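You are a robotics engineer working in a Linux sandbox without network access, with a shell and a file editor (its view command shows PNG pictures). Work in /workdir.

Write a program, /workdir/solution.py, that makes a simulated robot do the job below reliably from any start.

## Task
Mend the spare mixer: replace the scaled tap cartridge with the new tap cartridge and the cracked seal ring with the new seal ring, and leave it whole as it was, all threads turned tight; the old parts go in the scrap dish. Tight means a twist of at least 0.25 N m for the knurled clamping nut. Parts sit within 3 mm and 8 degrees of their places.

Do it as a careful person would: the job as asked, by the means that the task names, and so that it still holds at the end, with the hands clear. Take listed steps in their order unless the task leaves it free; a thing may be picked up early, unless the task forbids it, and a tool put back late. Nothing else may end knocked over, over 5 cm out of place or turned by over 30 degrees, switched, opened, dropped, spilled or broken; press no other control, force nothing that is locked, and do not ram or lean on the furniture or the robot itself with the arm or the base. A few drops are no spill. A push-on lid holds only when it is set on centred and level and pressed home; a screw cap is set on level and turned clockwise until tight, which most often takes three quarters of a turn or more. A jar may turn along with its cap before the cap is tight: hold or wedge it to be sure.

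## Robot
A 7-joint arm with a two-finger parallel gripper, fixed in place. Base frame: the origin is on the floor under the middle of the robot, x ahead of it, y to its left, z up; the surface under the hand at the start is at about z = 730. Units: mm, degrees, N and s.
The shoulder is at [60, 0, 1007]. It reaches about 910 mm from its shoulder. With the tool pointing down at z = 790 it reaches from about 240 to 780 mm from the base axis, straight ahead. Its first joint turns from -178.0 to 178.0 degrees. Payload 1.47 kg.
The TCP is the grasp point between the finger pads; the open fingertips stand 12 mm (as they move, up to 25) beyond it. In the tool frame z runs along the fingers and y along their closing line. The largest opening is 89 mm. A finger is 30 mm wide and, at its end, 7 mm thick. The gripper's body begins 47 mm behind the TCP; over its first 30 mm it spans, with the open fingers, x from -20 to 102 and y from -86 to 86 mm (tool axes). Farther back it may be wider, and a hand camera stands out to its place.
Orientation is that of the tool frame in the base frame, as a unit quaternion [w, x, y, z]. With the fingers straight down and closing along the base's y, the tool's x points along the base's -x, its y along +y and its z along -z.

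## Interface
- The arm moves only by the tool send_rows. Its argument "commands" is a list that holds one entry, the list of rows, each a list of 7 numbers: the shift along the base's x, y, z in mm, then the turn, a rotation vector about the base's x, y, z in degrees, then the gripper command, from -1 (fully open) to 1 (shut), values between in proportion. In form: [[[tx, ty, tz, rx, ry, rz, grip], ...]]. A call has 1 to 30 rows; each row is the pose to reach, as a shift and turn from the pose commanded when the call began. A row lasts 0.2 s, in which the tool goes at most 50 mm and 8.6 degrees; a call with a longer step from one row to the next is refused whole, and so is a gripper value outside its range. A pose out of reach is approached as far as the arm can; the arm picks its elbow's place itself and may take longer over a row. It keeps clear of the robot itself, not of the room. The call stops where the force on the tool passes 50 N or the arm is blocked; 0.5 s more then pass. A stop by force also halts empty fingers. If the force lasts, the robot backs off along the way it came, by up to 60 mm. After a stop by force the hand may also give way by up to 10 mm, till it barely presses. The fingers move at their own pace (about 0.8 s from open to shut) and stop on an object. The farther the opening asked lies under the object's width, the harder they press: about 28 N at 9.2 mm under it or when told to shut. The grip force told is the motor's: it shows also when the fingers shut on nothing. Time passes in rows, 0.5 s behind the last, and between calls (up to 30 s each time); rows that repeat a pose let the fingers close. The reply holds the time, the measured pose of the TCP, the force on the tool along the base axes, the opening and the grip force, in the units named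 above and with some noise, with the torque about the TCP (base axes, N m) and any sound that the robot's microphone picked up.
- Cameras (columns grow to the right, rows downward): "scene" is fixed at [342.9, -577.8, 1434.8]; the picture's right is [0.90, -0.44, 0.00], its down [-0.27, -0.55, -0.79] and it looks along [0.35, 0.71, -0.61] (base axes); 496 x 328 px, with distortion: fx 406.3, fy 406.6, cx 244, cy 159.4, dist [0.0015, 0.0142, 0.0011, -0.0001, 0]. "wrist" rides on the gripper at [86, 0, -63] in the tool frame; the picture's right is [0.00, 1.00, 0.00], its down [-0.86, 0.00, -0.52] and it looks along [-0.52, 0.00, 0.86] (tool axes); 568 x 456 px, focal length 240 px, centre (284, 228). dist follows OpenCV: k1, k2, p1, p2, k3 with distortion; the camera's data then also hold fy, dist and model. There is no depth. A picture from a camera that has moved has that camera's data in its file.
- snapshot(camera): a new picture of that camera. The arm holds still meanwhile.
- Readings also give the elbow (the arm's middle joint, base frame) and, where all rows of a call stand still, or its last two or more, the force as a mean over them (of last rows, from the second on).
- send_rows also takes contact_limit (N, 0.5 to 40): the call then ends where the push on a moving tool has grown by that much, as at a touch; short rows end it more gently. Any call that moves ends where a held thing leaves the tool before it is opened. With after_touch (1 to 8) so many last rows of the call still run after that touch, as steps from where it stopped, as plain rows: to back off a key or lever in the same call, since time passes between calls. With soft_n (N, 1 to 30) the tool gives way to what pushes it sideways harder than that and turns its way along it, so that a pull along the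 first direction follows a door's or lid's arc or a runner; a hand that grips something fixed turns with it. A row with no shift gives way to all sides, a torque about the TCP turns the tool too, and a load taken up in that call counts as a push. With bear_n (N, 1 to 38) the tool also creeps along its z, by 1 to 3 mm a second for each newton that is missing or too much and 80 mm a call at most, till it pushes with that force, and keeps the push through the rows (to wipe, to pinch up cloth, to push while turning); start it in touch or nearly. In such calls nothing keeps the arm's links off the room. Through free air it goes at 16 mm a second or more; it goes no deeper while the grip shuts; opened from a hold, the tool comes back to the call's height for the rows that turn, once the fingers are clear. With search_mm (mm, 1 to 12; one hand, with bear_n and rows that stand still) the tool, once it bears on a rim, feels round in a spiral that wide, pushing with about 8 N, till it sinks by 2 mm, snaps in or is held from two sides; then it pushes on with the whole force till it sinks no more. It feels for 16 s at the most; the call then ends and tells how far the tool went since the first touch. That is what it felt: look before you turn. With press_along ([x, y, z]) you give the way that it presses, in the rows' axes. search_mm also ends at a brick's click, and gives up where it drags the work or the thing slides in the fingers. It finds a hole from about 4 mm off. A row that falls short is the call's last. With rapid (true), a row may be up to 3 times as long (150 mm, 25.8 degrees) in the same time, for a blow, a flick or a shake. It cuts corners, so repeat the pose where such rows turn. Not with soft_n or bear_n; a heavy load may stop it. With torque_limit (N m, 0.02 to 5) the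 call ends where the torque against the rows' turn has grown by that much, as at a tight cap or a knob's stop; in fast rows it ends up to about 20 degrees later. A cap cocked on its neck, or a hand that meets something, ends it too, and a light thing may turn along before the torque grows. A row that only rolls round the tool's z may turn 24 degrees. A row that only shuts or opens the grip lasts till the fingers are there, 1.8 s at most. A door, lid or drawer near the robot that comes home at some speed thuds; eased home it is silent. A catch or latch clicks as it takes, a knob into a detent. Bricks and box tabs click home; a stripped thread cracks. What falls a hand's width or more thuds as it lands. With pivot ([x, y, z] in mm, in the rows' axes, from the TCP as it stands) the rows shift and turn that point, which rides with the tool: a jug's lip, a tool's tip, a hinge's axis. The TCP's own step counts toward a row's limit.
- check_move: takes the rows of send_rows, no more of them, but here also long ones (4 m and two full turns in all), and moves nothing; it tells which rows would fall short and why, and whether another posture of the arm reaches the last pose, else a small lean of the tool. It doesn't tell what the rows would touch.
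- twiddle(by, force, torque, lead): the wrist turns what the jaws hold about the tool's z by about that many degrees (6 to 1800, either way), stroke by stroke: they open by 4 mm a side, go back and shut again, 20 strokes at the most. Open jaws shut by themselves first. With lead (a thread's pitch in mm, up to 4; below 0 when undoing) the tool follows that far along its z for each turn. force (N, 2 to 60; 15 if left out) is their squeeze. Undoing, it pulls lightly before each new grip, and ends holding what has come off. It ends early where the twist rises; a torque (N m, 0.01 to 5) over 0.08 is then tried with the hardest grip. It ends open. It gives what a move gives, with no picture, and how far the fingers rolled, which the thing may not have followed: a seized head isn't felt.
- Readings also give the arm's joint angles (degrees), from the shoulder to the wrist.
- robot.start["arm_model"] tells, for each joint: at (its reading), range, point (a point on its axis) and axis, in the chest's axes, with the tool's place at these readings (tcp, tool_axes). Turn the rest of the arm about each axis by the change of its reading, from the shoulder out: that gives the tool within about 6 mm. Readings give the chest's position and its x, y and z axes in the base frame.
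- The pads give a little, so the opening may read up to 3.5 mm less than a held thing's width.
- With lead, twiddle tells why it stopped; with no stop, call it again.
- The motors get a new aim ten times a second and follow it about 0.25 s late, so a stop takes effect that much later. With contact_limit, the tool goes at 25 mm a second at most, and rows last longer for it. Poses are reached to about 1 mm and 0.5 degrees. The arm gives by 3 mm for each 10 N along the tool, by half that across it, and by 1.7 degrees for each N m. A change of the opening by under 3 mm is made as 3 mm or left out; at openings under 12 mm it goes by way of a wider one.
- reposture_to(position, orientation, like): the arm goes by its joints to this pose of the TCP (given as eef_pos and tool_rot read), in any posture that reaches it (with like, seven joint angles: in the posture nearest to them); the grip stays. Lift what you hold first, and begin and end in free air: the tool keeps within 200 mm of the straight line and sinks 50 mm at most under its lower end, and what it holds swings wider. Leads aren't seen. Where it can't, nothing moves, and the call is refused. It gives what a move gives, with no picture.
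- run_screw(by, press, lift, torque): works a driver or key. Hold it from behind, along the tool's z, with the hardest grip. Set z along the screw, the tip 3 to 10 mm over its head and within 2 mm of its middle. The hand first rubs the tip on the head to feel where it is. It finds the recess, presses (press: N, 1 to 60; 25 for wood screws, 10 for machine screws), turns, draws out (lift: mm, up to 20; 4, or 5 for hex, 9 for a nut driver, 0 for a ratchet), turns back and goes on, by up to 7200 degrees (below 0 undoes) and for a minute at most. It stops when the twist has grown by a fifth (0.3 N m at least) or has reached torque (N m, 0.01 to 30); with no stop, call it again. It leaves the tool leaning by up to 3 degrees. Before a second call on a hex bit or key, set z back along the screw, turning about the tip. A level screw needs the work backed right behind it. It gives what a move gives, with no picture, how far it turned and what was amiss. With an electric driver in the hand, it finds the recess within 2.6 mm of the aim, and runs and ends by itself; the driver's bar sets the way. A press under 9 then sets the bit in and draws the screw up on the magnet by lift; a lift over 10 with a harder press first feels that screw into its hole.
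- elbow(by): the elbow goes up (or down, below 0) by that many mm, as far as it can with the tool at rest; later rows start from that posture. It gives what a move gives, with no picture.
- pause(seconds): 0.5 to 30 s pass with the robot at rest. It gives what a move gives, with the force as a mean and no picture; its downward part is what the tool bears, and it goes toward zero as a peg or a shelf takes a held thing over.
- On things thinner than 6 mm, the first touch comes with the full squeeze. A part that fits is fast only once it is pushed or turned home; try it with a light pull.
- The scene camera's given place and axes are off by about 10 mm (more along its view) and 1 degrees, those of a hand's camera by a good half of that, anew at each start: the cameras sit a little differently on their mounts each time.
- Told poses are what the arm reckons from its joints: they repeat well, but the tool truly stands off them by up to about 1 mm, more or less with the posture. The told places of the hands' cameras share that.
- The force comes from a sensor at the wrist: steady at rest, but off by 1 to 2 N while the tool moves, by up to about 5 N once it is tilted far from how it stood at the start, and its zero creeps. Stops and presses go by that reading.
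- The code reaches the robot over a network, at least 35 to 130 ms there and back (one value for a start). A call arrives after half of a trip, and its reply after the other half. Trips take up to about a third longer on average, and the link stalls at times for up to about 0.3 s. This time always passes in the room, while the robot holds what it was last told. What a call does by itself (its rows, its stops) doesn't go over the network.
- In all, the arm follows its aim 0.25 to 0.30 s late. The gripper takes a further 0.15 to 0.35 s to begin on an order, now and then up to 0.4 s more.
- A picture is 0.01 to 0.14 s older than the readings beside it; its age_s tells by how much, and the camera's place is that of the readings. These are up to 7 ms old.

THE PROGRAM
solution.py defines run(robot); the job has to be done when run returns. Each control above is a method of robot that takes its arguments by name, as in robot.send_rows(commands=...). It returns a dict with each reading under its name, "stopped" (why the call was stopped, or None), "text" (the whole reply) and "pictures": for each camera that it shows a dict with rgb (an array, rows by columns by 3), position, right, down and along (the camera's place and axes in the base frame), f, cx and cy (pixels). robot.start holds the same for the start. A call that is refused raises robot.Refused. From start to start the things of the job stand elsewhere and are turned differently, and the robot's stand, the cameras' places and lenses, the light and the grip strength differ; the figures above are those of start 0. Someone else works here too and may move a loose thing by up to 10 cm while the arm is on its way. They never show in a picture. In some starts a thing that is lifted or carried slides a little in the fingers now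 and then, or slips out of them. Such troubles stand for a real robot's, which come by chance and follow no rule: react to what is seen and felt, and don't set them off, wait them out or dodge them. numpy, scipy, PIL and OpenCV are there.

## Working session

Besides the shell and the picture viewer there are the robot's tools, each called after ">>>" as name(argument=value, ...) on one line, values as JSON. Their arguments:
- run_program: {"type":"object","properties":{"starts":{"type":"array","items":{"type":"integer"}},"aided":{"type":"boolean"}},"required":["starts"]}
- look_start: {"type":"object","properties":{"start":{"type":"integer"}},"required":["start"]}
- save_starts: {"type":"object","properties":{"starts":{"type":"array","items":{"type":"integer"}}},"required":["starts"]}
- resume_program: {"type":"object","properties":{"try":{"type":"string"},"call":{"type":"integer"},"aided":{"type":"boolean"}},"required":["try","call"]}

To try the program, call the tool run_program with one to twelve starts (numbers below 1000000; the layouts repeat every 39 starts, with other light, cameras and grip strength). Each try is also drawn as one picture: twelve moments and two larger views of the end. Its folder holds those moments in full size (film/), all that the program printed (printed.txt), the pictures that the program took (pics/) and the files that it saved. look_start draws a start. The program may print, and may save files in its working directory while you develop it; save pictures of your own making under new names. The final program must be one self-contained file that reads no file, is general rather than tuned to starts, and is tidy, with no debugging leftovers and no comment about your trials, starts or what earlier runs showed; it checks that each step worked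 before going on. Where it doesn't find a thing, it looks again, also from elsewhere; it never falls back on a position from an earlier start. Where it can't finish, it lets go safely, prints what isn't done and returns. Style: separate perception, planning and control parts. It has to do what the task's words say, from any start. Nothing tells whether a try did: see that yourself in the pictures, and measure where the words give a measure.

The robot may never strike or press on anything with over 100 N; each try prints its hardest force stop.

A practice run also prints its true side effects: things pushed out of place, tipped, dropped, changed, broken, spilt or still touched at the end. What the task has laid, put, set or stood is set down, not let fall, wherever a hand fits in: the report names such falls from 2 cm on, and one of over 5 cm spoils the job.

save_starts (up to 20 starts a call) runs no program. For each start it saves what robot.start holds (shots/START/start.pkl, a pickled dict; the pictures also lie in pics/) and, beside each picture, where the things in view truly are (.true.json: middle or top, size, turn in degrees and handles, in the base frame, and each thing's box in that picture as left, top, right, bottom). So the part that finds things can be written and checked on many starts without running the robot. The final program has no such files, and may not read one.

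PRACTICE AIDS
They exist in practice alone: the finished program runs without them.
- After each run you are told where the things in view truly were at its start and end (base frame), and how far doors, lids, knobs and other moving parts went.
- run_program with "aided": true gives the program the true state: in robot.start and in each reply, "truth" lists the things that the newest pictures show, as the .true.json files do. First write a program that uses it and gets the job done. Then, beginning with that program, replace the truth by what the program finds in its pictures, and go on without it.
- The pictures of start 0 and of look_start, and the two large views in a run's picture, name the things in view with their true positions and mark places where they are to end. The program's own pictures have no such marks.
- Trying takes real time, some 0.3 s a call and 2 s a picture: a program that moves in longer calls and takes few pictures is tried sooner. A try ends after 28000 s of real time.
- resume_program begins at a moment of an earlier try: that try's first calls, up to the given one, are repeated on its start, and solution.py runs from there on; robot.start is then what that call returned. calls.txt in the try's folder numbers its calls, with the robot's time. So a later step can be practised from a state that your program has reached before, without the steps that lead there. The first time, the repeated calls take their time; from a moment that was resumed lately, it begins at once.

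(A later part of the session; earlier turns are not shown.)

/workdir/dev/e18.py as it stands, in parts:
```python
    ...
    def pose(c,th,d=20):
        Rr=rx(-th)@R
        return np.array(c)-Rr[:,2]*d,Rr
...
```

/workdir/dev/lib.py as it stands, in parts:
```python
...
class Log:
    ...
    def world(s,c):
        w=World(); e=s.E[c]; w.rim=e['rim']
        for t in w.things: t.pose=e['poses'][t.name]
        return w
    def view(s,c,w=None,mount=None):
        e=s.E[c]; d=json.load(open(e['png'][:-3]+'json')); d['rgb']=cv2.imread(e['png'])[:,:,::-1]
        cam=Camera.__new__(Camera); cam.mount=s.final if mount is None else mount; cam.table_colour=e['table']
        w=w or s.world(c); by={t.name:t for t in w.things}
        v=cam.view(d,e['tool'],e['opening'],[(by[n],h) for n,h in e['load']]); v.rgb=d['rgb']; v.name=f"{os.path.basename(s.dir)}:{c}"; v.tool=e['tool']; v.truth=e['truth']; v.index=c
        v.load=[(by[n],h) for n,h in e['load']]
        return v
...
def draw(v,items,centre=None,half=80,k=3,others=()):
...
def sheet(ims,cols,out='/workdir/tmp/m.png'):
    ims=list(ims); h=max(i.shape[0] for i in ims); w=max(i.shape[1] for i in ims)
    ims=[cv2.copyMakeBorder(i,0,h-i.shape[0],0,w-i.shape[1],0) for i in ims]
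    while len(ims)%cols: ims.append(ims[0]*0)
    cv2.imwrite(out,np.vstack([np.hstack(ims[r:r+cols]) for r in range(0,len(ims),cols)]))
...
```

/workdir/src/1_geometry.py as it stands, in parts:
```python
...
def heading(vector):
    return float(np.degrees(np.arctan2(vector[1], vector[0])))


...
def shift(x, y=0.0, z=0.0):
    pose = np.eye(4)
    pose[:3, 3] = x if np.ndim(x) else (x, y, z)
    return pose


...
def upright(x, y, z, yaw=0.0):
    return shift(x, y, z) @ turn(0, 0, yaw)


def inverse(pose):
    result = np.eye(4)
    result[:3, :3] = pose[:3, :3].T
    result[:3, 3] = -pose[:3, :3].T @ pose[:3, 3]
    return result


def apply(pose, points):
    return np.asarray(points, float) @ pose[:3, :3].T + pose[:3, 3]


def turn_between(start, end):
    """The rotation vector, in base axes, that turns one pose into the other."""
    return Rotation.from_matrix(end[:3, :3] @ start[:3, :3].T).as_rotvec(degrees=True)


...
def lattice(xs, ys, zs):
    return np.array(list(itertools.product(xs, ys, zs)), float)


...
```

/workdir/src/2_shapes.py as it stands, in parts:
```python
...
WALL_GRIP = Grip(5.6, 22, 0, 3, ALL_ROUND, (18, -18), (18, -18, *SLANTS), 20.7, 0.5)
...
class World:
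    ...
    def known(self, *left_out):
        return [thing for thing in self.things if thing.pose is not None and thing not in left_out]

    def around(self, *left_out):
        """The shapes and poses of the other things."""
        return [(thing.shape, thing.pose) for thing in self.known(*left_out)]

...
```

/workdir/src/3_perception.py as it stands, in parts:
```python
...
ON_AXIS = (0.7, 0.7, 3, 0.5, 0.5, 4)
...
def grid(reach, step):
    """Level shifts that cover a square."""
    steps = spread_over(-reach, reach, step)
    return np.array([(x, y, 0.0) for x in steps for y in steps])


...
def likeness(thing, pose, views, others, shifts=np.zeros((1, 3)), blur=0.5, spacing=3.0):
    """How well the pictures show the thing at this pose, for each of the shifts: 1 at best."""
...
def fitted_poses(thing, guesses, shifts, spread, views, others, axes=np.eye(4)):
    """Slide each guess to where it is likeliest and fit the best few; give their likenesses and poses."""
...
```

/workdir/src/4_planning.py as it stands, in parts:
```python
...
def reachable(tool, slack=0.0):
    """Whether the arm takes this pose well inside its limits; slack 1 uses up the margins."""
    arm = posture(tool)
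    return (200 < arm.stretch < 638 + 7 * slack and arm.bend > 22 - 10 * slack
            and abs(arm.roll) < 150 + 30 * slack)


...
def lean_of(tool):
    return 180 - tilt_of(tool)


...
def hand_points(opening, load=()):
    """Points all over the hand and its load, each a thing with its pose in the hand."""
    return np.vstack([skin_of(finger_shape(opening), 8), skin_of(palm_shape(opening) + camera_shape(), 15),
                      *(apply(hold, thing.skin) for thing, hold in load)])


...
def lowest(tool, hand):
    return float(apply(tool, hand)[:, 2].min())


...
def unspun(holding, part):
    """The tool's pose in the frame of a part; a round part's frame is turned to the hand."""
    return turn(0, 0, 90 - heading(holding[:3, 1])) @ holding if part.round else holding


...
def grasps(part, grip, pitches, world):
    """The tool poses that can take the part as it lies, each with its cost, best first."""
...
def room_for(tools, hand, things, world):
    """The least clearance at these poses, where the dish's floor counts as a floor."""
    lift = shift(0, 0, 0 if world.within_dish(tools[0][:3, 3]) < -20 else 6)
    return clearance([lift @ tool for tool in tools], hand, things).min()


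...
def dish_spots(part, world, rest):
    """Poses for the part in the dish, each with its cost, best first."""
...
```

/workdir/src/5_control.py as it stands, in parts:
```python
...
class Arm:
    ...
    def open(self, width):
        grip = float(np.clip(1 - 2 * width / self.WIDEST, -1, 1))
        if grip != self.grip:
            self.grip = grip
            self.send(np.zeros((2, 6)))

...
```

```bash
cd /workdir && sed -E 's/ +/ /g' runs/038_start1/trace.txt | cut -c1-210 | head -150
```

```text
 0 survey
 5 card ['0.27', '0.44'] [ 832.3 -131. 864. ] 2 3.8s
 6 * elbow {'by': 200} [ 363. -112.4 1099.9] F [0.2 0.1 0.1] w 88.9 j7 -117 out of reach, approached as far as the arm can: row 1
 16 card ['0.45'] [ 834.4 -131.8 864. ] 2 3.5s
 16 mixer [614.5 7.2 730. ] -90.1 mount [ 82.8 -0.2 -60.7]
 16 locate scrap dish [9, 12, 14, 16] 0.50 [ 631.5 -180.6 743.7] yaw -68 tilt 0 | err [-0.5 1.4 0. ] truth yaw -67 tilt 0 2.4s
 16 locate new cartridge [9, 12, 14, 16] 0.42/0.15 [714.8 235.5 764. ] yaw 40 tilt 0 | err [ 0.8 -3.5 -0. ] truth yaw -175 tilt 0 BADEST 7.7s
 16 locate new ring [9, 12, 14, 16] 0.55 [505.3 95.4 734. ] yaw 0 tilt 0 | err [-0.7 -0.6 0. ] truth yaw 70 tilt 0 0.8s
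 16 take_off handle
 16 grasp handle
 21 held w 43.7 [615. 7.7 902.7] lean 0 j7 -52/-59
 22 * send_rows {} [614.5 7.6 914.5] F [ 0.7 0.1 -1.6] w 43.7 j7 -52 heard: pop
 23 put
 24 * elbow {'by': 200} [614.5 7.4 932.9] F [ 0.5 0.3 -1.5] w 43.7 j7 -53 out of reach, approached as far as the arm can: row 1
 26 hold kept 0.33 [430.6 -62.1 822.9] yaw -150 tilt 0 | err [-0.4 -0.1 -0.1] truth yaw -150 tilt 0
 29 * send_rows {'contact_limit': 3} [465.5 -42.4 756.8] F [0.1 0.1 0.2] w 43.7 j7 2 stopped in row 12: touch
 32 locate handle [32] 0.43 [430.8 -61.7 743. ] yaw -150 tilt 0 | err [-1.2 0.3 0. ] truth yaw -150 tilt 0 0.3s
 32 take_off dome cover
 32 grasp dome cover
 36 held w 52.6 [614.3 7.2 861.4] lean 0 j7 9/1
 37 * send_rows {} [614.7 7.5 874.1] F [ 0.6 0.2 -0.4] w 52.6 j7 9 heard: pop
 38 put
 39 * elbow {'by': 200} [614.9 7.4 933.4] F [ 0.5 0.1 -0.5] w 52.6 j7 7 out of reach, approached as far as the arm can: row 1
 41 hold kept 0.34 [589.8 182.6 830.2] yaw -150 tilt 0 | err [-0.2 -0.4 0.2] truth yaw -60 tilt 0
 44 * send_rows {'contact_limit': 3} [589.4 182.6 757.5] F [0.4 0.3 0.2] w 52.6 j7 5 stopped in row 13: touch
 47 locate dome cover [47] 0.32/0.33/0.30/0.19 [589.9 182.9 750.5] yaw -152 tilt 0 | err [-0.1 -1.1 0.5] truth yaw -60 tilt 0 2.6s
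 47 take_off clamping nut
 47 grasp clamping nut
 51 held w 46.4 [614.7 7.3 868.6] lean 0 j7 9/1
 56 * send_rows {'contact_limit': 4} [614.6 7.2 869.3] F [ 0.9 0.3 -0.3] w 47.2 j7 -125 stopped in row 4: touch
 62 * send_rows {'contact_limit': 4} [614.7 7. 871. ] F [ 0. 0.1 -0.9] w 46.8 j7 -135 stopped in row 5: touch
 68 * send_rows {'contact_limit': 4} [614.9 7.1 872.2] F [ 0. 0.3 -1.1] w 46.8 j7 -136 stopped in row 4: touch
 74 * send_rows {'contact_limit': 4} [614.9 6.9 873.7] F [ 0. 0.4 -1.1] w 46.8 j7 -136 stopped in row 5: touch
 82 put
 83 * elbow {'by': 200} [614.5 7.8 933.8] F [ 0.7 0.4 -1.6] w 47.2 j7 -141 out of reach, approached as far as the arm can: row 1
 85 hold kept 0.35 [689.6 132.6 821.5] yaw -180 tilt 0 | err [-1.4 -0.4 0.5] truth yaw 28 tilt 1
 88 * send_rows {'contact_limit': 3} [689.7 132.8 758.2] F [ 0.4 0.4 -0.6] w 47.2 j7 17 stopped in row 11: touch
 91 locate clamping nut [91] 0.50 [690.8 132.5 741.5] yaw -178 tilt 0 | err [ 0.8 -1.5 -0.5] truth yaw 28 tilt 0 0.1s
 91 take_out_old_parts
 91 grasp cracked ring
 95 held w 47.2 [614.4 7.6 856.8] lean 0 j7 3/1
 98 * send_rows {'contact_limit': 2} [622.4 7.4 884.5] F [ 0.5 0.1 -0.1] w 47.2 j7 3 stopped in row 6: touch
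 100 take_out_old_parts
 100 found_on_cartridge cracked ring scaled cartridge
 104 ring seated False [('cra', array([619., 8., 854.]), 31)]
 104 ring on cracked ring [102, 104] 0.38 dir 0 exp 2 z 27 [618. 7.7 852.5] yaw 0 tilt 33 | err [-1. -0.3 -1.5] truth yaw -86 tilt 31
 104 grasp scaled cartridge
 108 held w 9.4 [614.7 7.4 898.7] lean 0 j7 2/1
 110 take_out_old_parts
 110 put
 112 hold kept 0.27 [ 463.9 -191.7 843.9] yaw -150 tilt 0 | err [-1.1 0.3 -0.1] truth yaw -150 tilt 1
 115 * send_rows {'contact_limit': 3} [ 464.8 -192.7 807.1] F [0.4 0.5 0.2] w 9.0 j7 32 stopped in row 13: touch
 118 locate scaled cartridge [118] 0.29/0.23/0.19 [ 465.5 -192.9 764. ] yaw -154 tilt 0 | err [ 0.5 -1.9 -0. ] truth yaw -150 tilt 0 4.7s
 118 take_out_old_parts
 118 found_on_cartridge cracked ring scaled cartridge
 122 locate scaled cartridge [120, 122] 0.26/0.22/0.32 [ 464.4 -191.9 764. ] yaw -151 tilt 0 | err [-0.6 -0.9 -0. ] truth yaw -150 tilt 0 7.7s
 122 ring on cracked ring [120, 122] 0.35 dir -70 exp -62 z 26 [ 466. -195. 759.5] yaw -70 tilt 33 | err [-1. -0. -0.5] truth yaw -149 tilt 35
 122 take_off scaled cartridge
 122 scrap_old_parts
 122 lead_down cracked ring scaled cartridge
 122 grasp cracked ring
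 126 held w 48.4 [ 468.7 -202.7 772.7] lean 33 j7 18/24
 129 hop_down
 130 * send_rows {'contact_limit': 2.5} [ 465. -192. 753.] F [ 0.7 0.5 -0.1] w 48.4 j7 35 stopped in row 25: touch
 132 scrap_old_parts
 132 found_on_cartridge cracked ring scaled cartridge
 136 locate scaled cartridge [134, 136] 0.25/0.25/0.32 [ 463.5 -192.5 764. ] yaw -151 tilt 0 | err [-0.5 -0.5 -0. ] truth yaw -150 tilt 0 7.6s
 136 ring on cracked ring [134, 136] 0.36 dir 0 exp -24 z -2 [ 464.5 -191.8 732. ] yaw 140 tilt 0 | err [-0.5 -0.8 -2. ] truth yaw -151 tilt 0
 136 scrap scaled cartridge
 136 take scaled cartridge
 136 transfer w 34.7 lean 0 roll 5 0.4s
 139 locate scaled cartridge [139] 0.36/0.32/0.28 [ 464.4 -192.6 764. ] yaw -149 tilt 0 | err [ 0.4 -0.6 -0. ] truth yaw -150 tilt 0 3.8s
 139 grasp scaled cartridge
 141 held w 34.3 [ 464.8 -193.1 783.8] lean 0 j7 -3/4
 142 put
 144 hold kept 0.32 [ 653.5 -202.6 844.2] yaw 173 tilt 0 | err [-0.5 -1.6 0.2] truth yaw 172 tilt 0
 144 locate scrap dish [144] 0.46 [ 632.8 -184.3 743.7] yaw -67 tilt 0 | err [ 0.8 -2.3 0. ] truth yaw -67 tilt 0 0.2s
 147 * send_rows {'contact_limit': 3} [ 654.5 -203.5 788.1] F [0.5 0.5 0.2] w 34.3 j7 39 stopped in row 13: touch
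 150 locate scaled cartridge [150] 0.43 [ 654.8 -202.4 768. ] yaw 175 tilt 0 | err [-0.2 -1.4 -0. ] truth yaw 172 tilt 0 0.2s
 150 scrap_old_parts
 150 scrap cracked ring
 150 take cracked ring
 150 transfer None 8.9s
 150 shift_aside cracked ring
 150 take cracked ring
 150 transfer w 5.6 lean 18 roll -2 1.2s
 153 locate cracked ring [153] 0.43 [ 464. -191.2 732. ] yaw 150 tilt 0 | err [-1. -0.2 -2. ] truth yaw -151 tilt 0 0.1s
 153 grasp cracked ring
 156 held w 5.9 [ 456.6 -210.5 758.6] lean 18 j7 -8/-2
 157 put
 159 hold SLID [-0. -0.2 -2.8] 0.38 [390.7 57.6 816.5] yaw 180 tilt 0 | err [ 0.7 -0.4 0.5] truth yaw -122 tilt 1
 162 * send_rows {'contact_limit': 3} [390. 36.2 759. ] F [0.6 0.4 0.5] w 5.5 j7 3 stopped in row 11: touch
 165 locate cracked ring [165] 0.43 [389.7 57.2 734. ] yaw 178 tilt 0 | err [ 0.7 -0.8 0. ] truth yaw -123 tilt 0 0.1s
 165 scrap_old_parts
 165 scrap cracked ring
 165 take cracked ring
 165 transfer None 10.9s
 165 shift_aside cracked ring
 165 take cracked ring
 165 transfer w 5.6 lean 18 roll 3 1.7s
 167 locate cracked ring [167] 0.48 [389.6 57.2 734. ] yaw -179 tilt 0 | err [ 0.6 -0.8 0. ] truth yaw -123 tilt 0 0.1s
 167 grasp cracked ring
 170 held w 5.9 [391.6 36.2 758.5] lean 18 j7 3/3
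 171 put
 173 hold kept 0.39 [389.4 57.1 814.1] yaw 180 tilt 0 | err [-0.6 -0.9 -0.9] truth yaw -126 tilt 2
 176 * send_rows {'contact_limit': 3} [391.8 36.5 758.7] F [0.7 0.3 0.5] w 5.9 j7 3 stopped in row 13: touch
 179 locate cracked ring [179] 0.41 [391.1 57.5 734. ] yaw 178 tilt 0 | err [ 0.1 -0.5 0. ] truth yaw -126 tilt 0 0.1s
 179 scrap_old_parts
 179 scrap cracked ring
 179 take cracked ring
 179 transfer None 10.7s
 179 shift_aside cracked ring
 179 take cracked ring
 179 transfer w 5.6 lean 18 roll 3 1.4s
 181 locate cracked ring [181] 0.45 [391.1 57.5 734. ] yaw 180 tilt 0 | err [ 0.1 -0.5 0. ] truth yaw -126 tilt 0 0.1s
 181 grasp cracked ring
 184 held w 5.9 [392.9 36.9 758.7] lean 18 j7 3/3
 185 put
 187 hold SLID [ 1.9 -0.2 0.2] 0.42 [390.9 57.9 813.4] yaw 177 tilt 3 | err [-0.1 -0.1 -0.6] truth yaw -132 tilt 4
 190 * send_rows {'contact_limit': 3} [392. 35.6 758.6] F [0.6 0.2 0. ] w 5.1 j7 -2 stopped in row 12: touch
 193 locate cracked ring [193] 0.43 [390.8 57. 734. ] yaw -177 tilt 0 | err [ 0.8 -1. 0. ] truth yaw -128 tilt 0 0.1s
 193 scrap_old_parts
 193 scrap cracked ring
 193 take cracked ring
 193 transfer None 10.2s
 193 shift_aside cracked ring
 193 take cracked ring
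 193 transfer w 5.6 lean 18 roll 4 1.5s
 195 locate cracked ring [195] 0.45 [390.1 57.2 734. ] yaw 179 tilt 0 | err [ 0.1 -0.8 0. ] truth yaw -128 tilt 0 0.1s
 195 grasp cracked ring
 198 held w 5.5 [391.4 35.9 758.9] lean 18 j7 4/4
 199 put
 201 hold kept 0.32 [389.2 57. 814.2] yaw -180 tilt 0 | err [-1.8 -1. 0.2] truth yaw -132 tilt 4
 204 * send_rows {'contact_limit': 3} [391.2 36.4 759.9] F [ 0.9 -0.1 0.4] w 5.1 j7 3 stopped in row 12: touch
 207 locate cracked ring [207] 0.43 [391.7 57.7 734. ] yaw -178 tilt 0 | err [-0.3 -0.3 0. ] truth yaw -132 tilt 0 0.1s
 207 scrap_old_parts
 207 scrap cracked ring
 207 take cracked ring
 207 transfer None 10.9s
 207 shift_aside cracked ring
 207 take cracked ring
 207 transfer w 5.6 lean 18 roll 3 1.5s
 209 locate cracked ring [209] 0.46 [391.9 57.3 734. ] yaw -180 tilt 0 | err [-0.1 -0.7 0. ] truth yaw -132 tilt 0 0.1s
 209 grasp cracked ring
 212 held w 5.5 [393.5 36.9 758.7] lean 18 j7 3/3
 213 put
 215 hold kept 0.40 [389. 57.3 814.6] yaw -180 tilt 0 | err [-1. -0.7 -0.4] truth yaw -134 tilt 0
 218 * send_rows {'contact_limit': 3} [391.4 36.8 758.7] F [1. 0.4 0.2] w 5.1 j7 3 stopped in row 12: touch
 221 locate cracked ring [221] 0.41 [391. 57.7 734. ] yaw 179 tilt 0 | err [ 1. -0.3 0. ] truth yaw -135 tilt 0 0.1s
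 221 scrap_old_parts
```

```bash
cd /workdir && sed -E 's/ +/ /g' runs/038_start20/trace.txt | cut -c1-210 | awk '$1>=133 && $1<=200'; cat dev/lib.py dev/plan.py
```

```text
 133 locate scaled cartridge [131, 133] 0.35/0.04/0.23 [ 508. -170.6 768. ] yaw -93 tilt 0 | err [ 0. 0.4 -0. ] truth yaw -94 tilt 0 8.0s
 133 ring on cracked ring [131, 133] 0.41 dir 0 exp -8 z -2 [ 507.2 -171.5 736. ] yaw -160 tilt 0 | err [ 0.2 0.5 -2. ] truth yaw -93 tilt 0
 133 insert new cartridge
 133 find_rib new cartridge
 135 locate new cartridge [135] 0.45 [585.7 -9.8 764. ] yaw 7 tilt 0 | err [-0.3 0.2 0. ] truth yaw 7 tilt 0 0.2s
 135 rib 0.12 at -83
 137 locate new cartridge [137] 0.43 [586.5 -10. 764. ] yaw 7 tilt 0 | err [ 0.5 -0. -0. ] truth yaw 7 tilt 0 0.2s
 137 rib 0.65 at 7
 137 rib [586.5 -10. 764. ] yaw 7 tilt 0 | err [ 0.5 -0. -0. ] truth yaw 7 tilt 0
 137 take new cartridge
 137 transfer None 0.1s
 137 shift_aside new cartridge
 137 take new cartridge
 137 transfer w 9.4 lean 15 roll -14 0.9s
 140 locate new cartridge [140] 0.36/0.36/0.17 [586.5 -9.8 764. ] yaw 6 tilt 0 | err [ 0.5 0.2 -0. ] truth yaw 7 tilt 0 2.0s
 140 grasp new cartridge
 143 held w 9.1 [584.2 -9.5 808.3] lean 16 j7 -2/-13
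 144 put
 147 hold SLID [2.4 0.1 2.4] 0.46 [643. 309. 842.6] yaw 31 tilt 0 | err [-0. 0. -1.4] truth yaw 30 tilt 0
 150 * send_rows {'contact_limit': 3} [636.2 305.8 808.9] F [ 0.1 -0.3 0.3] w 9.1 j7 14 stopped in row 15: touch
 153 locate new cartridge [153] 0.45 [641.3 307.7 764. ] yaw 30 tilt 0 | err [ 0.3 0.7 -0. ] truth yaw 29 tilt 0 0.2s
 153 find_rib new cartridge
 155 locate new cartridge [155] 0.43 [641.1 307.5 764. ] yaw 29 tilt 0 | err [ 0.1 0.5 -0. ] truth yaw 29 tilt 0 0.2s
 155 rib 0.01 at 119
 157 locate new cartridge [157] 0.50 [641.4 307.3 764. ] yaw 29 tilt 0 | err [ 0.4 0.3 -0. ] truth yaw 29 tilt 0 0.2s
 157 rib 0.64 at 29
 157 rib [641.4 307.3 764. ] yaw 29 tilt 0 | err [ 0.4 0.3 -0. ] truth yaw 29 tilt 0
 157 take new cartridge
 157 transfer w 34.7 lean 0 roll -46 0.1s
 160 locate new cartridge [160] 0.40 [641. 307.9 764. ] yaw 45 tilt 0 | err [ 0. 0.9 -0. ] truth yaw 29 tilt 0 0.2s
 160 find_rib new cartridge
 162 locate new cartridge [162] 0.39/0.39/0.26 [641.1 307.3 764. ] yaw 31 tilt 0 | err [ 0.1 0.3 -0. ] truth yaw 29 tilt 0 1.8s
 162 rib 0.01 at -149
 164 locate new cartridge [164] 0.49 [641.5 307.2 764. ] yaw 29 tilt 0 | err [ 0.5 0.2 -0. ] truth yaw 29 tilt 0 0.2s
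 164 rib 0.77 at 29
 164 rib [641.5 307.2 764. ] yaw 29 tilt 0 | err [ 0.5 0.2 -0. ] truth yaw 29 tilt 0
 164 transfer w 34.7 lean 0 roll -46 0.1s
 166 locate new cartridge [166] 0.39/0.39/0.17 [641.1 307.5 764. ] yaw 45 tilt 0 | err [ 0.1 0.5 -0. ] truth yaw 29 tilt 0 1.8s
 166 find_rib new cartridge
 168 locate new cartridge [168] 0.39/0.39/0.26 [640.7 307.2 764. ] yaw 18 tilt 0 | err [-0.3 0.2 -0. ] truth yaw 29 tilt 0 1.8s
 168 rib -0.09 at -162
 170 locate new cartridge [170] 0.50 [641.4 307.4 764. ] yaw 29 tilt 0 | err [ 0.4 0.4 -0. ] truth yaw 29 tilt 0 0.2s
 170 rib 0.83 at 29
 170 rib [641.4 307.4 764. ] yaw 29 tilt 0 | err [ 0.4 0.4 -0. ] truth yaw 29 tilt 0
 170 transfer w 34.7 lean 0 roll -46 0.1s
 172 locate new cartridge [172] 0.39/0.40/0.14 [641.3 307.6 764. ] yaw 45 tilt 0 | err [ 0.3 0.6 -0. ] truth yaw 29 tilt 0 2.0s
 172 find_rib new cartridge
 174 locate new cartridge [174] 0.40 [641. 307. 764.] yaw 18 tilt 0 | err [ 0. 0. -0.] truth yaw 29 tilt 0 0.2s
 174 rib -0.09 at -162
 176 locate new cartridge [176] 0.49 [641.2 307.1 764. ] yaw 29 tilt 0 | err [ 0.2 0.1 -0. ] truth yaw 29 tilt 0 0.3s
 176 rib 0.78 at 29
 176 rib [641.2 307.1 764. ] yaw 29 tilt 0 | err [ 0.2 0.1 -0. ] truth yaw 29 tilt 0
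 176 transfer w 34.7 lean 0 roll -46 0.1s
 178 locate new cartridge [178] 0.39/0.38/0.16 [641.3 307.7 764. ] yaw 45 tilt 0 | err [ 0.3 0.7 -0. ] truth yaw 29 tilt 0 2.2s
 178 find_rib new cartridge
 180 locate new cartridge [180] 0.41 [640.9 307.1 764. ] yaw 18 tilt 0 | err [-0.1 0.1 -0. ] truth yaw 29 tilt 0 0.2s
 180 rib -0.06 at -162
 182 locate new cartridge [182] 0.50 [641.3 307. 764. ] yaw 29 tilt 0 | err [ 0.3 -0. -0. ] truth yaw 29 tilt 0 0.3s
 182 rib 0.75 at 29
 182 rib [641.3 307. 764. ] yaw 29 tilt 0 | err [ 0.3 -0. -0. ] truth yaw 29 tilt 0
 182 TROUBLE Trouble the new cartridge does not stay in its place at [648.1 307.6 833.7] w 54.0
 182 insert new cartridge
 182 find_rib new cartridge
 183 locate new cartridge [183] 0.50 [641.3 307. 764. ] yaw 29 tilt 0 | err [ 0.3 -0. -0. ] truth yaw 29 tilt 0 0.2s
 183 rib 0.77 at 29
 183 rib [641.3 307. 764. ] yaw 29 tilt 0 | err [ 0.3 -0. -0. ] truth yaw 29 tilt 0
 183 take new cartridge
 183 transfer w 34.7 lean 0 roll -46 0.1s
 185 locate new cartridge [185] 0.38/0.37/0.17 [641. 307.4 764. ] yaw 35 tilt 0 | err [ 0. 0.4 -0. ] truth yaw 29 tilt 0 2.0s
 185 grasp new cartridge
 188 held w 34.8 [640.4 307.9 783.6] lean 0 j7 -37/-52
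 189 set_on
 191 hold kept 0.33 [614.3 108. 898.3] yaw -90 tilt 0 | err [-0.7 -0. -0.7] truth yaw -96 tilt 0
 191 lower_onto
 192 * send_rows {'contact_limit': 4.0} [615.2 108.1 882.6] F [-0.5 -0.3 0.3] w 34.8 j7 60 stopped in row 27: touch
 192 lowered True [ 0.5 -0.2 7. ]
 192 key_in
 196 * send_rows {'contact_limit': 4.0} [615.3 108. 875.6] F [0.2 0.1 0.5] w 34.8 j7 52 stopped in row 4: touch
 196 keyed [ 0.6 -0.3 0. ]
 198 fit_ring
 198 take new ring
 198 transfer w 5.6 lean 18 roll -49 0.3s
import glob,pickle,os,sys,json,time
import numpy as np,cv2
np.set_printoptions(precision=2,suppress=True,linewidth=200,legacy="1.25")
for _f in sorted(glob.glob('/workdir/src/[0-7]_*.py')): exec(compile(open(_f).read(),_f,'exec'))
class Log:
    def __init__(s,run):
        s.dir=f'/workdir/runs/{run}' if '_start' in run else glob.glob(f'/workdir/runs/{run}*')[0]; L=pickle.load(open(s.dir+'/log.pkl','rb'))
        P=sorted(glob.glob(s.dir+'/pics/*_wrist.png'),key=lambda p:int(os.path.basename(p).split('_')[0]))
        s.E={}
        for e,p in zip(L,P): e['png']=p; s.E[e['call']]=e
        s.final=L[-1]['mount']
    def world(s,c):
        w=World(); e=s.E[c]; w.rim=e['rim']
        for t in w.things: t.pose=e['poses'][t.name]
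        return w
    def view(s,c,w=None,mount=None):
        e=s.E[c]; d=json.load(open(e['png'][:-3]+'json')); d['rgb']=cv2.imread(e['png'])[:,:,::-1]
        cam=Camera.__new__(Camera); cam.mount=s.final if mount is None else mount; cam.table_colour=e['table']
        w=w or s.world(c); by={t.name:t for t in w.things}
        v=cam.view(d,e['tool'],e['opening'],[(by[n],h) for n,h in e['load']]); v.rgb=d['rgb']; v.name=f"{os.path.basename(s.dir)}:{c}"; v.tool=e['tool']; v.truth=e['truth']; v.index=c
        v.load=[(by[n],h) for n,h in e['load']]
        return v
def bright(rgb):
    im=rgb.astype(np.float32); im=im/np.percentile(im,97)
    return np.clip(im**0.7*235,0,255).astype(np.uint8)[:,:,::-1]
def draw(v,items,centre=None,half=80,k=3,others=()):
    if centre is None: x0=y0=0; size=(int(568*k),int(456*k))
    else: x0,y0=np.round(v.project(np.array(centre,float))).astype(int)-half; size=(int(2*half*k),)*2
    im=cv2.warpAffine(bright(v.rgb),np.array([[k,0,-x0*k],[0,k,-y0*k]],float),size,flags=cv2.INTER_CUBIC)
    for i,(sh,po) in enumerate(items):
        P,N=v.outline(sh,po,[it for j,it in enumerate(items) if j!=i]+list(others),4)
        for u in v.project(apply(po,P)):
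            cv2.circle(im,tuple(np.round((u-[x0,y0])*k*16).astype(int)),int(8+2*k),(0,255,0),-1,cv2.LINE_AA,4)
    cv2.putText(im,v.name,(4,14),0,0.45,(0,255,255),1)
    return im
def sheet(ims,cols,out='/workdir/tmp/m.png'):
    ims=list(ims); h=max(i.shape[0] for i in ims); w=max(i.shape[1] for i in ims)
    ims=[cv2.copyMakeBorder(i,0,h-i.shape[0],0,w-i.shape[1],0) for i in ims]
    while len(ims)%cols: ims.append(ims[0]*0)
    cv2.imwrite(out,np.vstack([np.hstack(ims[r:r+cols]) for r in range(0,len(ims),cols)]))
NAMES = {"handle": "tap handle", "dome cover": "dome cover", "clamping nut": "knurled clamping nut", "cracked ring": "cracked seal ring",
         "new ring": "new seal ring", "scaled cartridge": "scaled tap cartridge", "new cartridge": "new tap cartridge", "scrap dish": "scrap dish"}
def true_pose(t,truth):
    r=truth.get(NAMES.get(t.name))
    if not r or r.get('tilt',0)>2: return None
    if t.name=='scrap dish':
        c=r.get('top',r.get('centre')); return upright(c[0],c[1],730,r['yaw'])
    return shift(np.array(r['centre'],float))@turn(0,0,r['yaw'])@shift(-t.centre)
def layout(s):
    l=pickle.load(open('/workdir/dev/layouts.pkl','rb'))[s]; w=World(); w.assembled_at(l['mixer'])
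    w.rim=np.array([[-1,0,200.],[1,0,-1100],[0,1,-480],[0,-1,-480]]) if s!=6 else l['rim']
    for n in ('card','dish','new_cartridge','new_ring'): getattr(w,n).pose=l[n]
    y=apply(inverse(w.mixer.pose),w.card.pose[:3,3])[1]
    if y<140: w.card.pose=shift(w.mixer.pose[:3,1]*min(140-y,40))@w.card.pose
    return w
exec(open('/workdir/dev/lib.py').read())
def d(p): return 'NONE' if p is None else 'w%.0f l%.0f r%.0f'%(p[0].width,lean_of(p[1]),posture(p[1]).roll)
for s in (list(map(int,sys.argv[1:])) or range(39)):
    w=layout(s); o=f'{s:2d}'
    for part in (w.handle,w.dome,w.nut):
        g=grasps(part,part.grips[0],(0,),w)
        if not g: o+=f' NOGRASP {part.name}'; continue
        hold=hold_of(part,part.grips[0],g[0][1]); part.pose=None
        part.pose=best_goal(part,part.grips[0],inverse(hold),free_spots(part,w,part.standing),w)[1]
        if part.pose is None: o+=f' NOPARK {part.name}'
    c,r=w.old_cartridge,w.old_ring
    if not grasps(r,ROUND_GRIP._replace(spins=(90,270)),(0,),w): o+=' NORING'
    r.pose=perched(c.pose,heading(c.pose[:3,1])); g=grasps(c,STEM_GRIP,(0,),w); rider=inverse(c.pose)@r.pose
    hold=hold_of(c,STEM_GRIP,g[0][1]); c.pose=r.pose=None
    sp=unhooking_spots(c,rider,w); cost,c.pose=best_goal(c,STEM_GRIP,inverse(hold),sp,w)
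    ok=[levelling(perched(c.pose,heading(c.pose[:3,1])+a),c.pose,c.pose[2,3]+6,w.known(c),1) is not None for a in (-20,-10,0,10,20)]
    o+=f' unhook n={len(sp)} {cost:.0f} dish={w.in_dish(c)} {"".join(str(int(x)) for x in ok)}'; r.pose=c.pose
    c=w.new_cartridge; p=transfer(c,[(0,w.seat(c))],w); o+=' | cart '+d(p)
    if p is None: o+=' move '+d(transfer(c,free_spots(c,w,c.standing),w))
    c.pose=w.seat(c); r=w.new_ring; g=hooking_spots(c,w); p=transfer(r,g,w); o+=f' | hook {len(g)} ring '+d(p)
    if p is None: o+=' move '+d(transfer(r,free_spots(r,w,r.standing),w))
    print(o,flush=True)
```

```bash
cd /workdir && sed -E 's/ +/ /g' runs/038_start9/trace.txt | cut -c1-210 | awk '($1>=16 && $1<=40) || ($1>=108 && $1<=190)'; cat dev/show.py
```

```text
 19 held w 43.8 [664.8 157.7 902.7] lean 0 j7 -27/-45
 20 * send_rows {} [664.8 157.2 913.4] F [-0.4 -0.3 -1.4] w 43.8 j7 -27 heard: pop
 21 TROUBLE Lost the fingers are empty at [664.7 157.5 934.3] w 38.1
 21 let_go
 23 * send_rows {'contact_limit': 3} [664.1 157.7 933.7] F [-0.7 0.6 -1.2] w 0.0 j7 -28 stopped in row 2: touch
 25 take_off handle
 25 found_by_mixer handle
 31 on mixer handle [27, 29, 31] -0.11 [665. 111.1 874.4] yaw -88 tilt 23 | err [-112. 37.1 131.4] truth yaw -72 tilt 0 bad 13.6s
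 31 locate handle [27, 29, 31] 0.42/0.34 [776.3 74.1 743. ] yaw -72 tilt 0 | err [-0.7 0.1 0. ] truth yaw -72 tilt 0 17.8s
 36 confirmed True 0.48/0.25 [776.7 74. 743. ] yaw -72 tilt 0 | err [-0.3 -0. -0. ] truth yaw -72 tilt 0
 36 take_off dome cover
 36 grasp dome cover
 40 held w 53.9 [665.1 157.8 861.2] lean 0 j7 16/0
 108 ring seated False [('cra', array([669., 158., 854.]), 30)]
 108 ring on cracked ring [106, 108] 0.43 dir 10 exp 2 z 27 [668.2 158.1 852.5] yaw 10 tilt 33 | err [-0.8 0.1 -1.5] truth yaw -87 tilt 30
 108 grasp scaled cartridge
 112 held w 8.8 [665.1 158.1 898.5] lean 0 j7 15/15
 114 take_out_old_parts
 114 put
 116 hold kept 0.36 [631.6 -81.5 843.8] yaw 161 tilt 0 | err [-0.4 0.5 -0.2] truth yaw 161 tilt 0
 116 locate scrap dish [116] 0.49 [639.3 -60.1 743.7] yaw 70 tilt 0 | err [ 0.3 -0.1 0. ] truth yaw -110 tilt 0 0.3s
 118 hold kept 0.37 [634.3 -72.7 843.6] yaw 160 tilt 0 | err [-0.7 0.3 -0.4] truth yaw 160 tilt 0
 118 locate scrap dish [118] 0.46 [638.9 -62.1 743.7] yaw 70 tilt 0 | err [-0.1 -2.1 0. ] truth yaw -110 tilt 0 0.2s
 121 * send_rows {'contact_limit': 3} [634.6 -74.4 810.6] F [0. 0.1 0.4] w 8.8 j7 94 stopped in row 14: touch
 124 locate scaled cartridge [124] 0.39/0.31/0.18 [635.5 -74.2 768. ] yaw 157 tilt 0 | err [-0.5 -0.2 -0. ] truth yaw 160 tilt 0 2.5s
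 124 take_out_old_parts
 124 found_on_cartridge cracked ring scaled cartridge
 128 locate scaled cartridge [126, 128] 0.29/0.15/0.21 [635.7 -73.9 768. ] yaw 159 tilt 0 | err [-0.3 0.1 -0. ] truth yaw 160 tilt 0 6.5s
 128 ring on cracked ring [126, 128] 0.51 dir -100 exp -119 z 27 [635.2 -77.4 764.5] yaw -100 tilt 33 | err [ 0.2 -0.4 0.5] truth yaw 162 tilt 36
 128 take_off scaled cartridge
 128 scrap_old_parts
 128 lead_down cracked ring scaled cartridge
 128 grasp cracked ring
 133 held w 47.9 [634.4 -84.9 776.7] lean 33 j7 53/55
 136 hop_down
 137 * send_rows {'contact_limit': 2.5} [635.8 -74.2 757.1] F [-0.4 -0.1 0.4] w 47.9 j7 82 stopped in row 25: touch
 139 scrap_old_parts
 139 found_on_cartridge cracked ring scaled cartridge
 143 locate scaled cartridge [141, 143] 0.36/0.04/0.12 [636.7 -73. 768. ] yaw 162 tilt 0 | err [-0.3 1. -0. ] truth yaw 161 tilt 0 6.5s
 143 ring on cracked ring [141, 143] 0.49 dir 0 exp -74 z -1 [635.6 -74. 737. ] yaw 160 tilt 0 | err [-0.4 -0. -1. ] truth yaw 162 tilt 0
 143 insert new cartridge
 143 find_rib new cartridge
 146 locate new cartridge [146] 0.45 [771.4 412.2 764. ] yaw -3 tilt 0 | err [-0.6 0.2 -0. ] truth yaw -4 tilt 0 0.3s
 146 rib -0.10 at -93
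 148 locate new cartridge [148] 0.61 [772.3 411.7 764. ] yaw -4 tilt 0 | err [ 0.3 -0.3 -0. ] truth yaw -4 tilt 0 0.3s
 148 rib 0.56 at -4
 150 locate new cartridge [150] 0.59 [772. 411.8 764. ] yaw -4 tilt 0 | err [ 0. -0.2 -0. ] truth yaw -4 tilt 0 0.3s
 150 rib 0.60 at -4
 152 locate new cartridge [152] 0.59 [772.2 412.2 764. ] yaw -4 tilt 0 | err [ 0.2 0.2 -0. ] truth yaw -4 tilt 0 0.2s
 152 rib 0.27 at -94
 152 rib [772.2 412.2 764. ] yaw -4 tilt 0 | err [ 0.2 0.2 -0. ] truth yaw -4 tilt 0
 152 take new cartridge
 152 transfer None 0.0s
 152 shift_aside new cartridge
 152 take new cartridge
 152 transfer w 34.7 lean 30 roll -20 0.5s
 155 locate new cartridge [155] 0.48 [772.4 412.3 764. ] yaw -4 tilt 0 | err [ 0.4 0.3 -0. ] truth yaw -4 tilt 0 0.2s
 155 grasp new cartridge
 158 held w 34.6 [766.5 408.5 767.8] lean 30 j7 -15/-21
 159 put
 161 hold kept 0.45 [488.7 32.6 844.1] yaw -90 tilt 0 | err [ 0.7 -0.4 0.1] truth yaw -94 tilt 0
 164 * send_rows {'contact_limit': 3} [485. 38.9 767.8] F [-0.4 -0.3 -0.2] w 34.6 j7 122 stopped in row 13: touch
 167 locate new cartridge [167] 0.52 [489.3 33.6 764. ] yaw -94 tilt 0 | err [ 0.3 -0.4 -0. ] truth yaw -94 tilt 0 0.3s
 167 find_rib new cartridge
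 169 locate new cartridge [169] 0.51 [489.7 32.9 764. ] yaw -93 tilt 0 | err [ 0.7 -1.1 -0. ] truth yaw -94 tilt 0 0.3s
 169 rib 0.15 at -3
 169 rib 0.12 at 87
 172 locate new cartridge [172] 0.42 [488.7 33.8 764. ] yaw -94 tilt 0 | err [-0.3 -0.2 -0. ] truth yaw -94 tilt 0 0.3s
 172 rib 0.01 at 176
 172 rib [488.7 33.8 764. ] yaw -94 tilt 0 | err [-0.3 -0.2 -0. ] truth yaw -94 tilt 0
 172 take new cartridge
 172 transfer w 34.7 lean 0 roll -6 0.1s
 174 locate new cartridge [174] 0.44 [489.5 33.9 764. ] yaw -87 tilt 0 | err [ 0.5 -0.1 -0. ] truth yaw -94 tilt 0 0.3s
 174 grasp new cartridge
 177 held w 34.6 [490.4 34.6 783.3] lean 0 j7 -26/-15
 178 set_on
 180 hold kept 0.37 [663.6 158.1 898.5] yaw -90 tilt 0 | err [ 0.6 0.1 -0.5] truth yaw -97 tilt 0
 180 lower_onto
 181 * send_rows {'contact_limit': 4.0} [665.4 158.1 882.6] F [-0.2 0.3 0.7] w 34.6 j7 -13 stopped in row 27: touch
 181 lowered True [0.5 0.4 7.3]
 181 key_in
 185 * send_rows {'contact_limit': 4.0} [666. 157.8 875.9] F [ 2.3 -0.7 0.9] w 34.6 j7 -21 stopped in row 4: touch
 185 keyed [1.1 0.1 0.6]
 187 fit_ring
 187 take new ring
 187 transfer w 5.6 lean 18 roll -1 0.1s
 189 * elbow {'by': 200} [665.3 157.5 926.4] F [0. 0.2 0.1] w 21.7 j7 -15 out of reach, approached as far as the arm can: row 1
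# show.py cols k run:call[,call..][:half] ...   overlay of the beliefs held at the next picture
exec(open('/workdir/dev/lib.py').read())
cols,k=int(sys.argv[1]),float(sys.argv[2]); ims=[]
for a in sys.argv[3:]:
    run,calls,*h=a.split(':'); L=Log(run)
    for c in map(int,calls.split(',')):
        w=L.world(c); v=L.view(c,w)
        items=[] if os.environ.get('BARE') else w.around()+[(t.shape,v.tool@hh) for t,hh in v.load]
        if h: ims.append(draw(v,items,apply(v.tool,(0,0,float(h[1]) if len(h)>1 else 40)),int(h[0]),k))
        else: ims.append(draw(v,items,None,0,k))
sheet(ims,cols)
```

```bash
cd /workdir && cat > /tmp/t1.py <<'E'
exec(open('/workdir/dev/lib.py').read())
L=Log('038_start1'); w=L.world(165); r=w.old_ring; r.pose=upright(390,57,730)
for t in w.things: print(t.name, None if t.pose is None else (t.pose[:3,3],round(heading(t.pose[:3,0]))))
sp=dish_spots(r,w,r.standing); print(len(sp), sorted({(round(c),*np.round(p[:2,3])) for c,p in sp}))
g=grasps(r,WALL_GRIP,WALL_GRIP.moving,w); print(len(g))
hand=hand_points(WALL_GRIP.opening)
for cost,tool in g[:1]+g[30:31]:
    holding=unspun(inverse(r.pose)@tool,r)
    print('lean',lean_of(tool),'low',lowest(tool,hand))
    n=0
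    for c,goal in sp:
        t=goal@holding
        ok=reachable(t,0.3) and reachable(shift(0,0,45)@t,0.6)
        rm=room_for([t,t@shift(0,0,-30)],hand,w.known(r),w)
        if ok: n+=1
        if ok and rm>0: print(n,round(c),goal[:3,3],round(heading(goal[:3,0])),round(rm,1),lowest(t,hand))
E
python3 /tmp/t1.py | head -70; python3 dev/show.py 2 1.2 038_start1:144,150
```

```text
mixer (array([614.49,   7.24, 730.  ]), -90)
card (array([ 771.59, -134.  ,  730.  ]), 2)
scrap dish (array([ 632.8 , -184.32,  730.  ]), -67)
handle (array([464.85, -42.31, 730.  ]), -150)
dome cover (array([589.92, 182.94, 730.  ]), -150)
clamping nut (array([690.79, 132.54, 730.  ]), 180)
scaled cartridge (array([ 654.85, -203.48,  734.  ]), 175)
new cartridge (array([714.01, 236.21, 730.  ]), 40)
cracked ring (array([390.,  57., 730.]), 0)
new ring (array([505.29,  95.37, 730.  ]), 0)
146 [(18, 593.0, -152.0), (19, 593.0, -152.0), (19, 610.0, -161.0), (19, 621.0, -157.0), (20, 604.0, -148.0), (20, 615.0, -143.0), (20, 632.0, -152.0), (21, 615.0, -143.0), (21, 626.0, -138.0), (21, 632.0, -152.0), (21, 637.0, -134.0), (22, 599.0, -166.0), (23, 616.0, -175.0), (25, 605.0, -180.0), (25, 643.0, -147.0), (26, 605.0, -180.0), (28, 611.0, -194.0)]
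68
lean 18.0 low 729.972480652295
56 21 [ 637.31 -133.52  734.  ] 173 0.4 733.9724806513008
120 26 [ 604.85 -179.89  734.  ] 53 0.2 733.9724806512709
lean 18.0 low 729.972480652295
```

View /workdir/tmp/m.png

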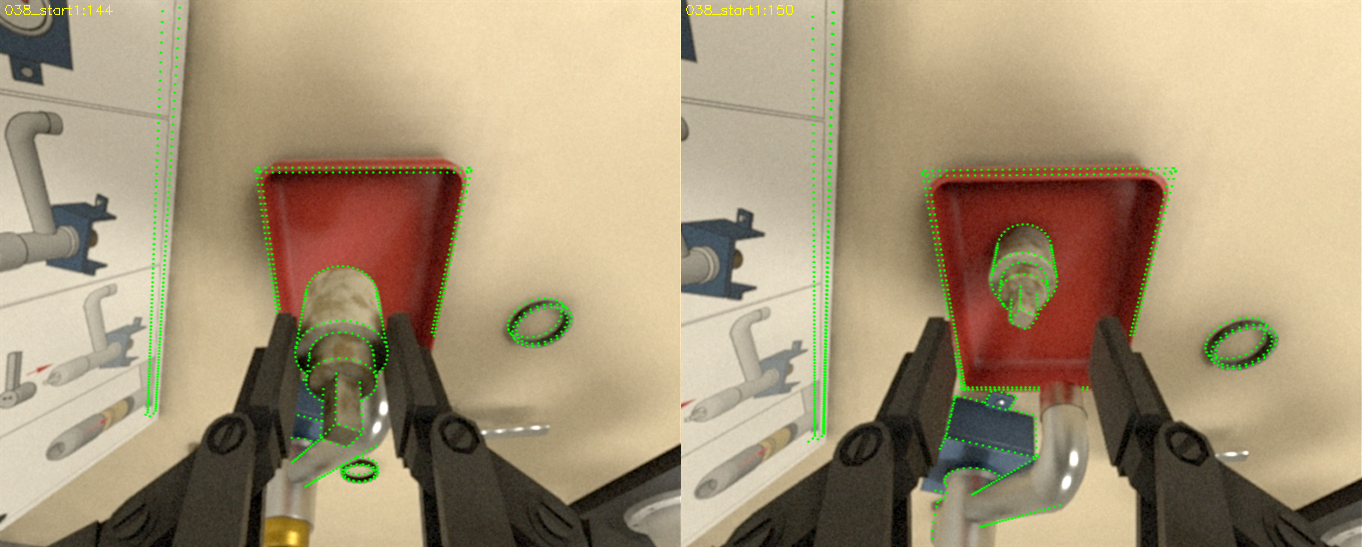

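```bash
cd /workdir && cat > /tmp/t2.py <<'E'
exec(open('/workdir/dev/lib.py').read())
ims=[]
for d in sorted(glob.glob('/workdir/runs/038_*')):
    L=Log(os.path.basename(d)); cs=sorted(L.E)[-2:]; w=L.world(cs[-1]); views=[L.view(c,w) for c in cs]; o=os.path.basename(d)
    for part in (w.dome,w.handle):
        seat=w.seat(part)
        pose,score=fitted_poses(part,[seat],grid(0,1),ON_AXIS,views,w.around(part))[0]
        o+=f' | {part.name} {score:.2f} {(pose-seat)[:3,3]} {np.linalg.norm(turn_between(pose,seat)):.1f}'
        o+=' z:'+' '.join('%.2f'%x for x in likeness(part,seat,views,w.around(part),lattice((0,),(0,),(-2,0,2,4,6,8))))
    print(o, 'whole %.2f'%likeness(w.whole,w.mixer.pose,views,[])[0])
    if d[-2:] in('t5','t1','20'): ims+=[draw(v,w.around(),apply(w.mixer.pose,(20,0,130)),90,2.5) for v in views]
sheet(ims,3)
E
python3 /tmp/t2.py
```

```text
038_start1 | dome cover 0.21 [0.28 0.11 0.22] 0.1 z:0.28 0.20 0.06 0.01 0.04 0.09 | handle 0.41 [-0.26  0.03 -0.35] 1.1 z:0.31 0.39 0.28 0.17 0.10 0.04 whole 0.44
038_start14 | dome cover 0.34 [ 0.24  0.27 -0.09] 0.0 z:0.29 0.33 0.23 0.17 0.16 0.21 | handle 0.47 [-0.13  0.13 -0.35] 0.3 z:0.27 0.47 0.23 0.12 0.09 0.05 whole 0.47
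038_start20 | dome cover 0.33 [0.45 0.19 0.49] 0.2 z:0.29 0.30 0.18 0.12 0.11 0.12 | handle 0.50 [ 0.07 -0.01  0.05] 0.8 z:0.25 0.47 0.30 0.17 0.15 0.08 whole 0.47
038_start3 | dome cover 0.31 [ 0.32  0.07 -0.6 ] 0.1 z:0.30 0.27 0.17 0.16 0.19 0.24 | handle 0.44 [-0.03 -0.21 -0.44] 0.8 z:0.32 0.42 0.23 0.15 0.10 0.05 whole 0.45
038_start5 | dome cover 0.23 [0.54 0.01 0.56] 0.2 z:0.25 0.21 0.12 0.09 0.10 0.12 | handle 0.43 [-0.02 -0.1  -0.33] 0.6 z:0.27 0.38 0.17 0.11 0.08 0.04 whole 0.42
038_start7 | dome cover 0.32 [ 0.35  0.06 -0.16] 0.1 z:0.29 0.30 0.29 0.27 0.25 0.24 | handle 0.42 [ 0.37 -0.58  0.02] 1.2 z:0.26 0.39 0.21 0.14 0.09 0.04 whole 0.39
038_start8 | dome cover 0.31 [0.27 0.3  0.67] 0.1 z:0.24 0.28 0.28 0.22 0.23 0.22 | handle 0.44 [ 0.    0.03 -0.27] 0.7 z:0.24 0.43 0.20 0.10 0.07 0.03 whole 0.41
038_start9 | dome cover 0.34 [0.32 0.22 0.13] 0.1 z:0.31 0.33 0.16 0.09 0.10 0.16 | handle 0.51 [-0.1   0.2  -0.25] 0.6 z:0.27 0.49 0.28 0.17 0.10 0.06 whole 0.48
```

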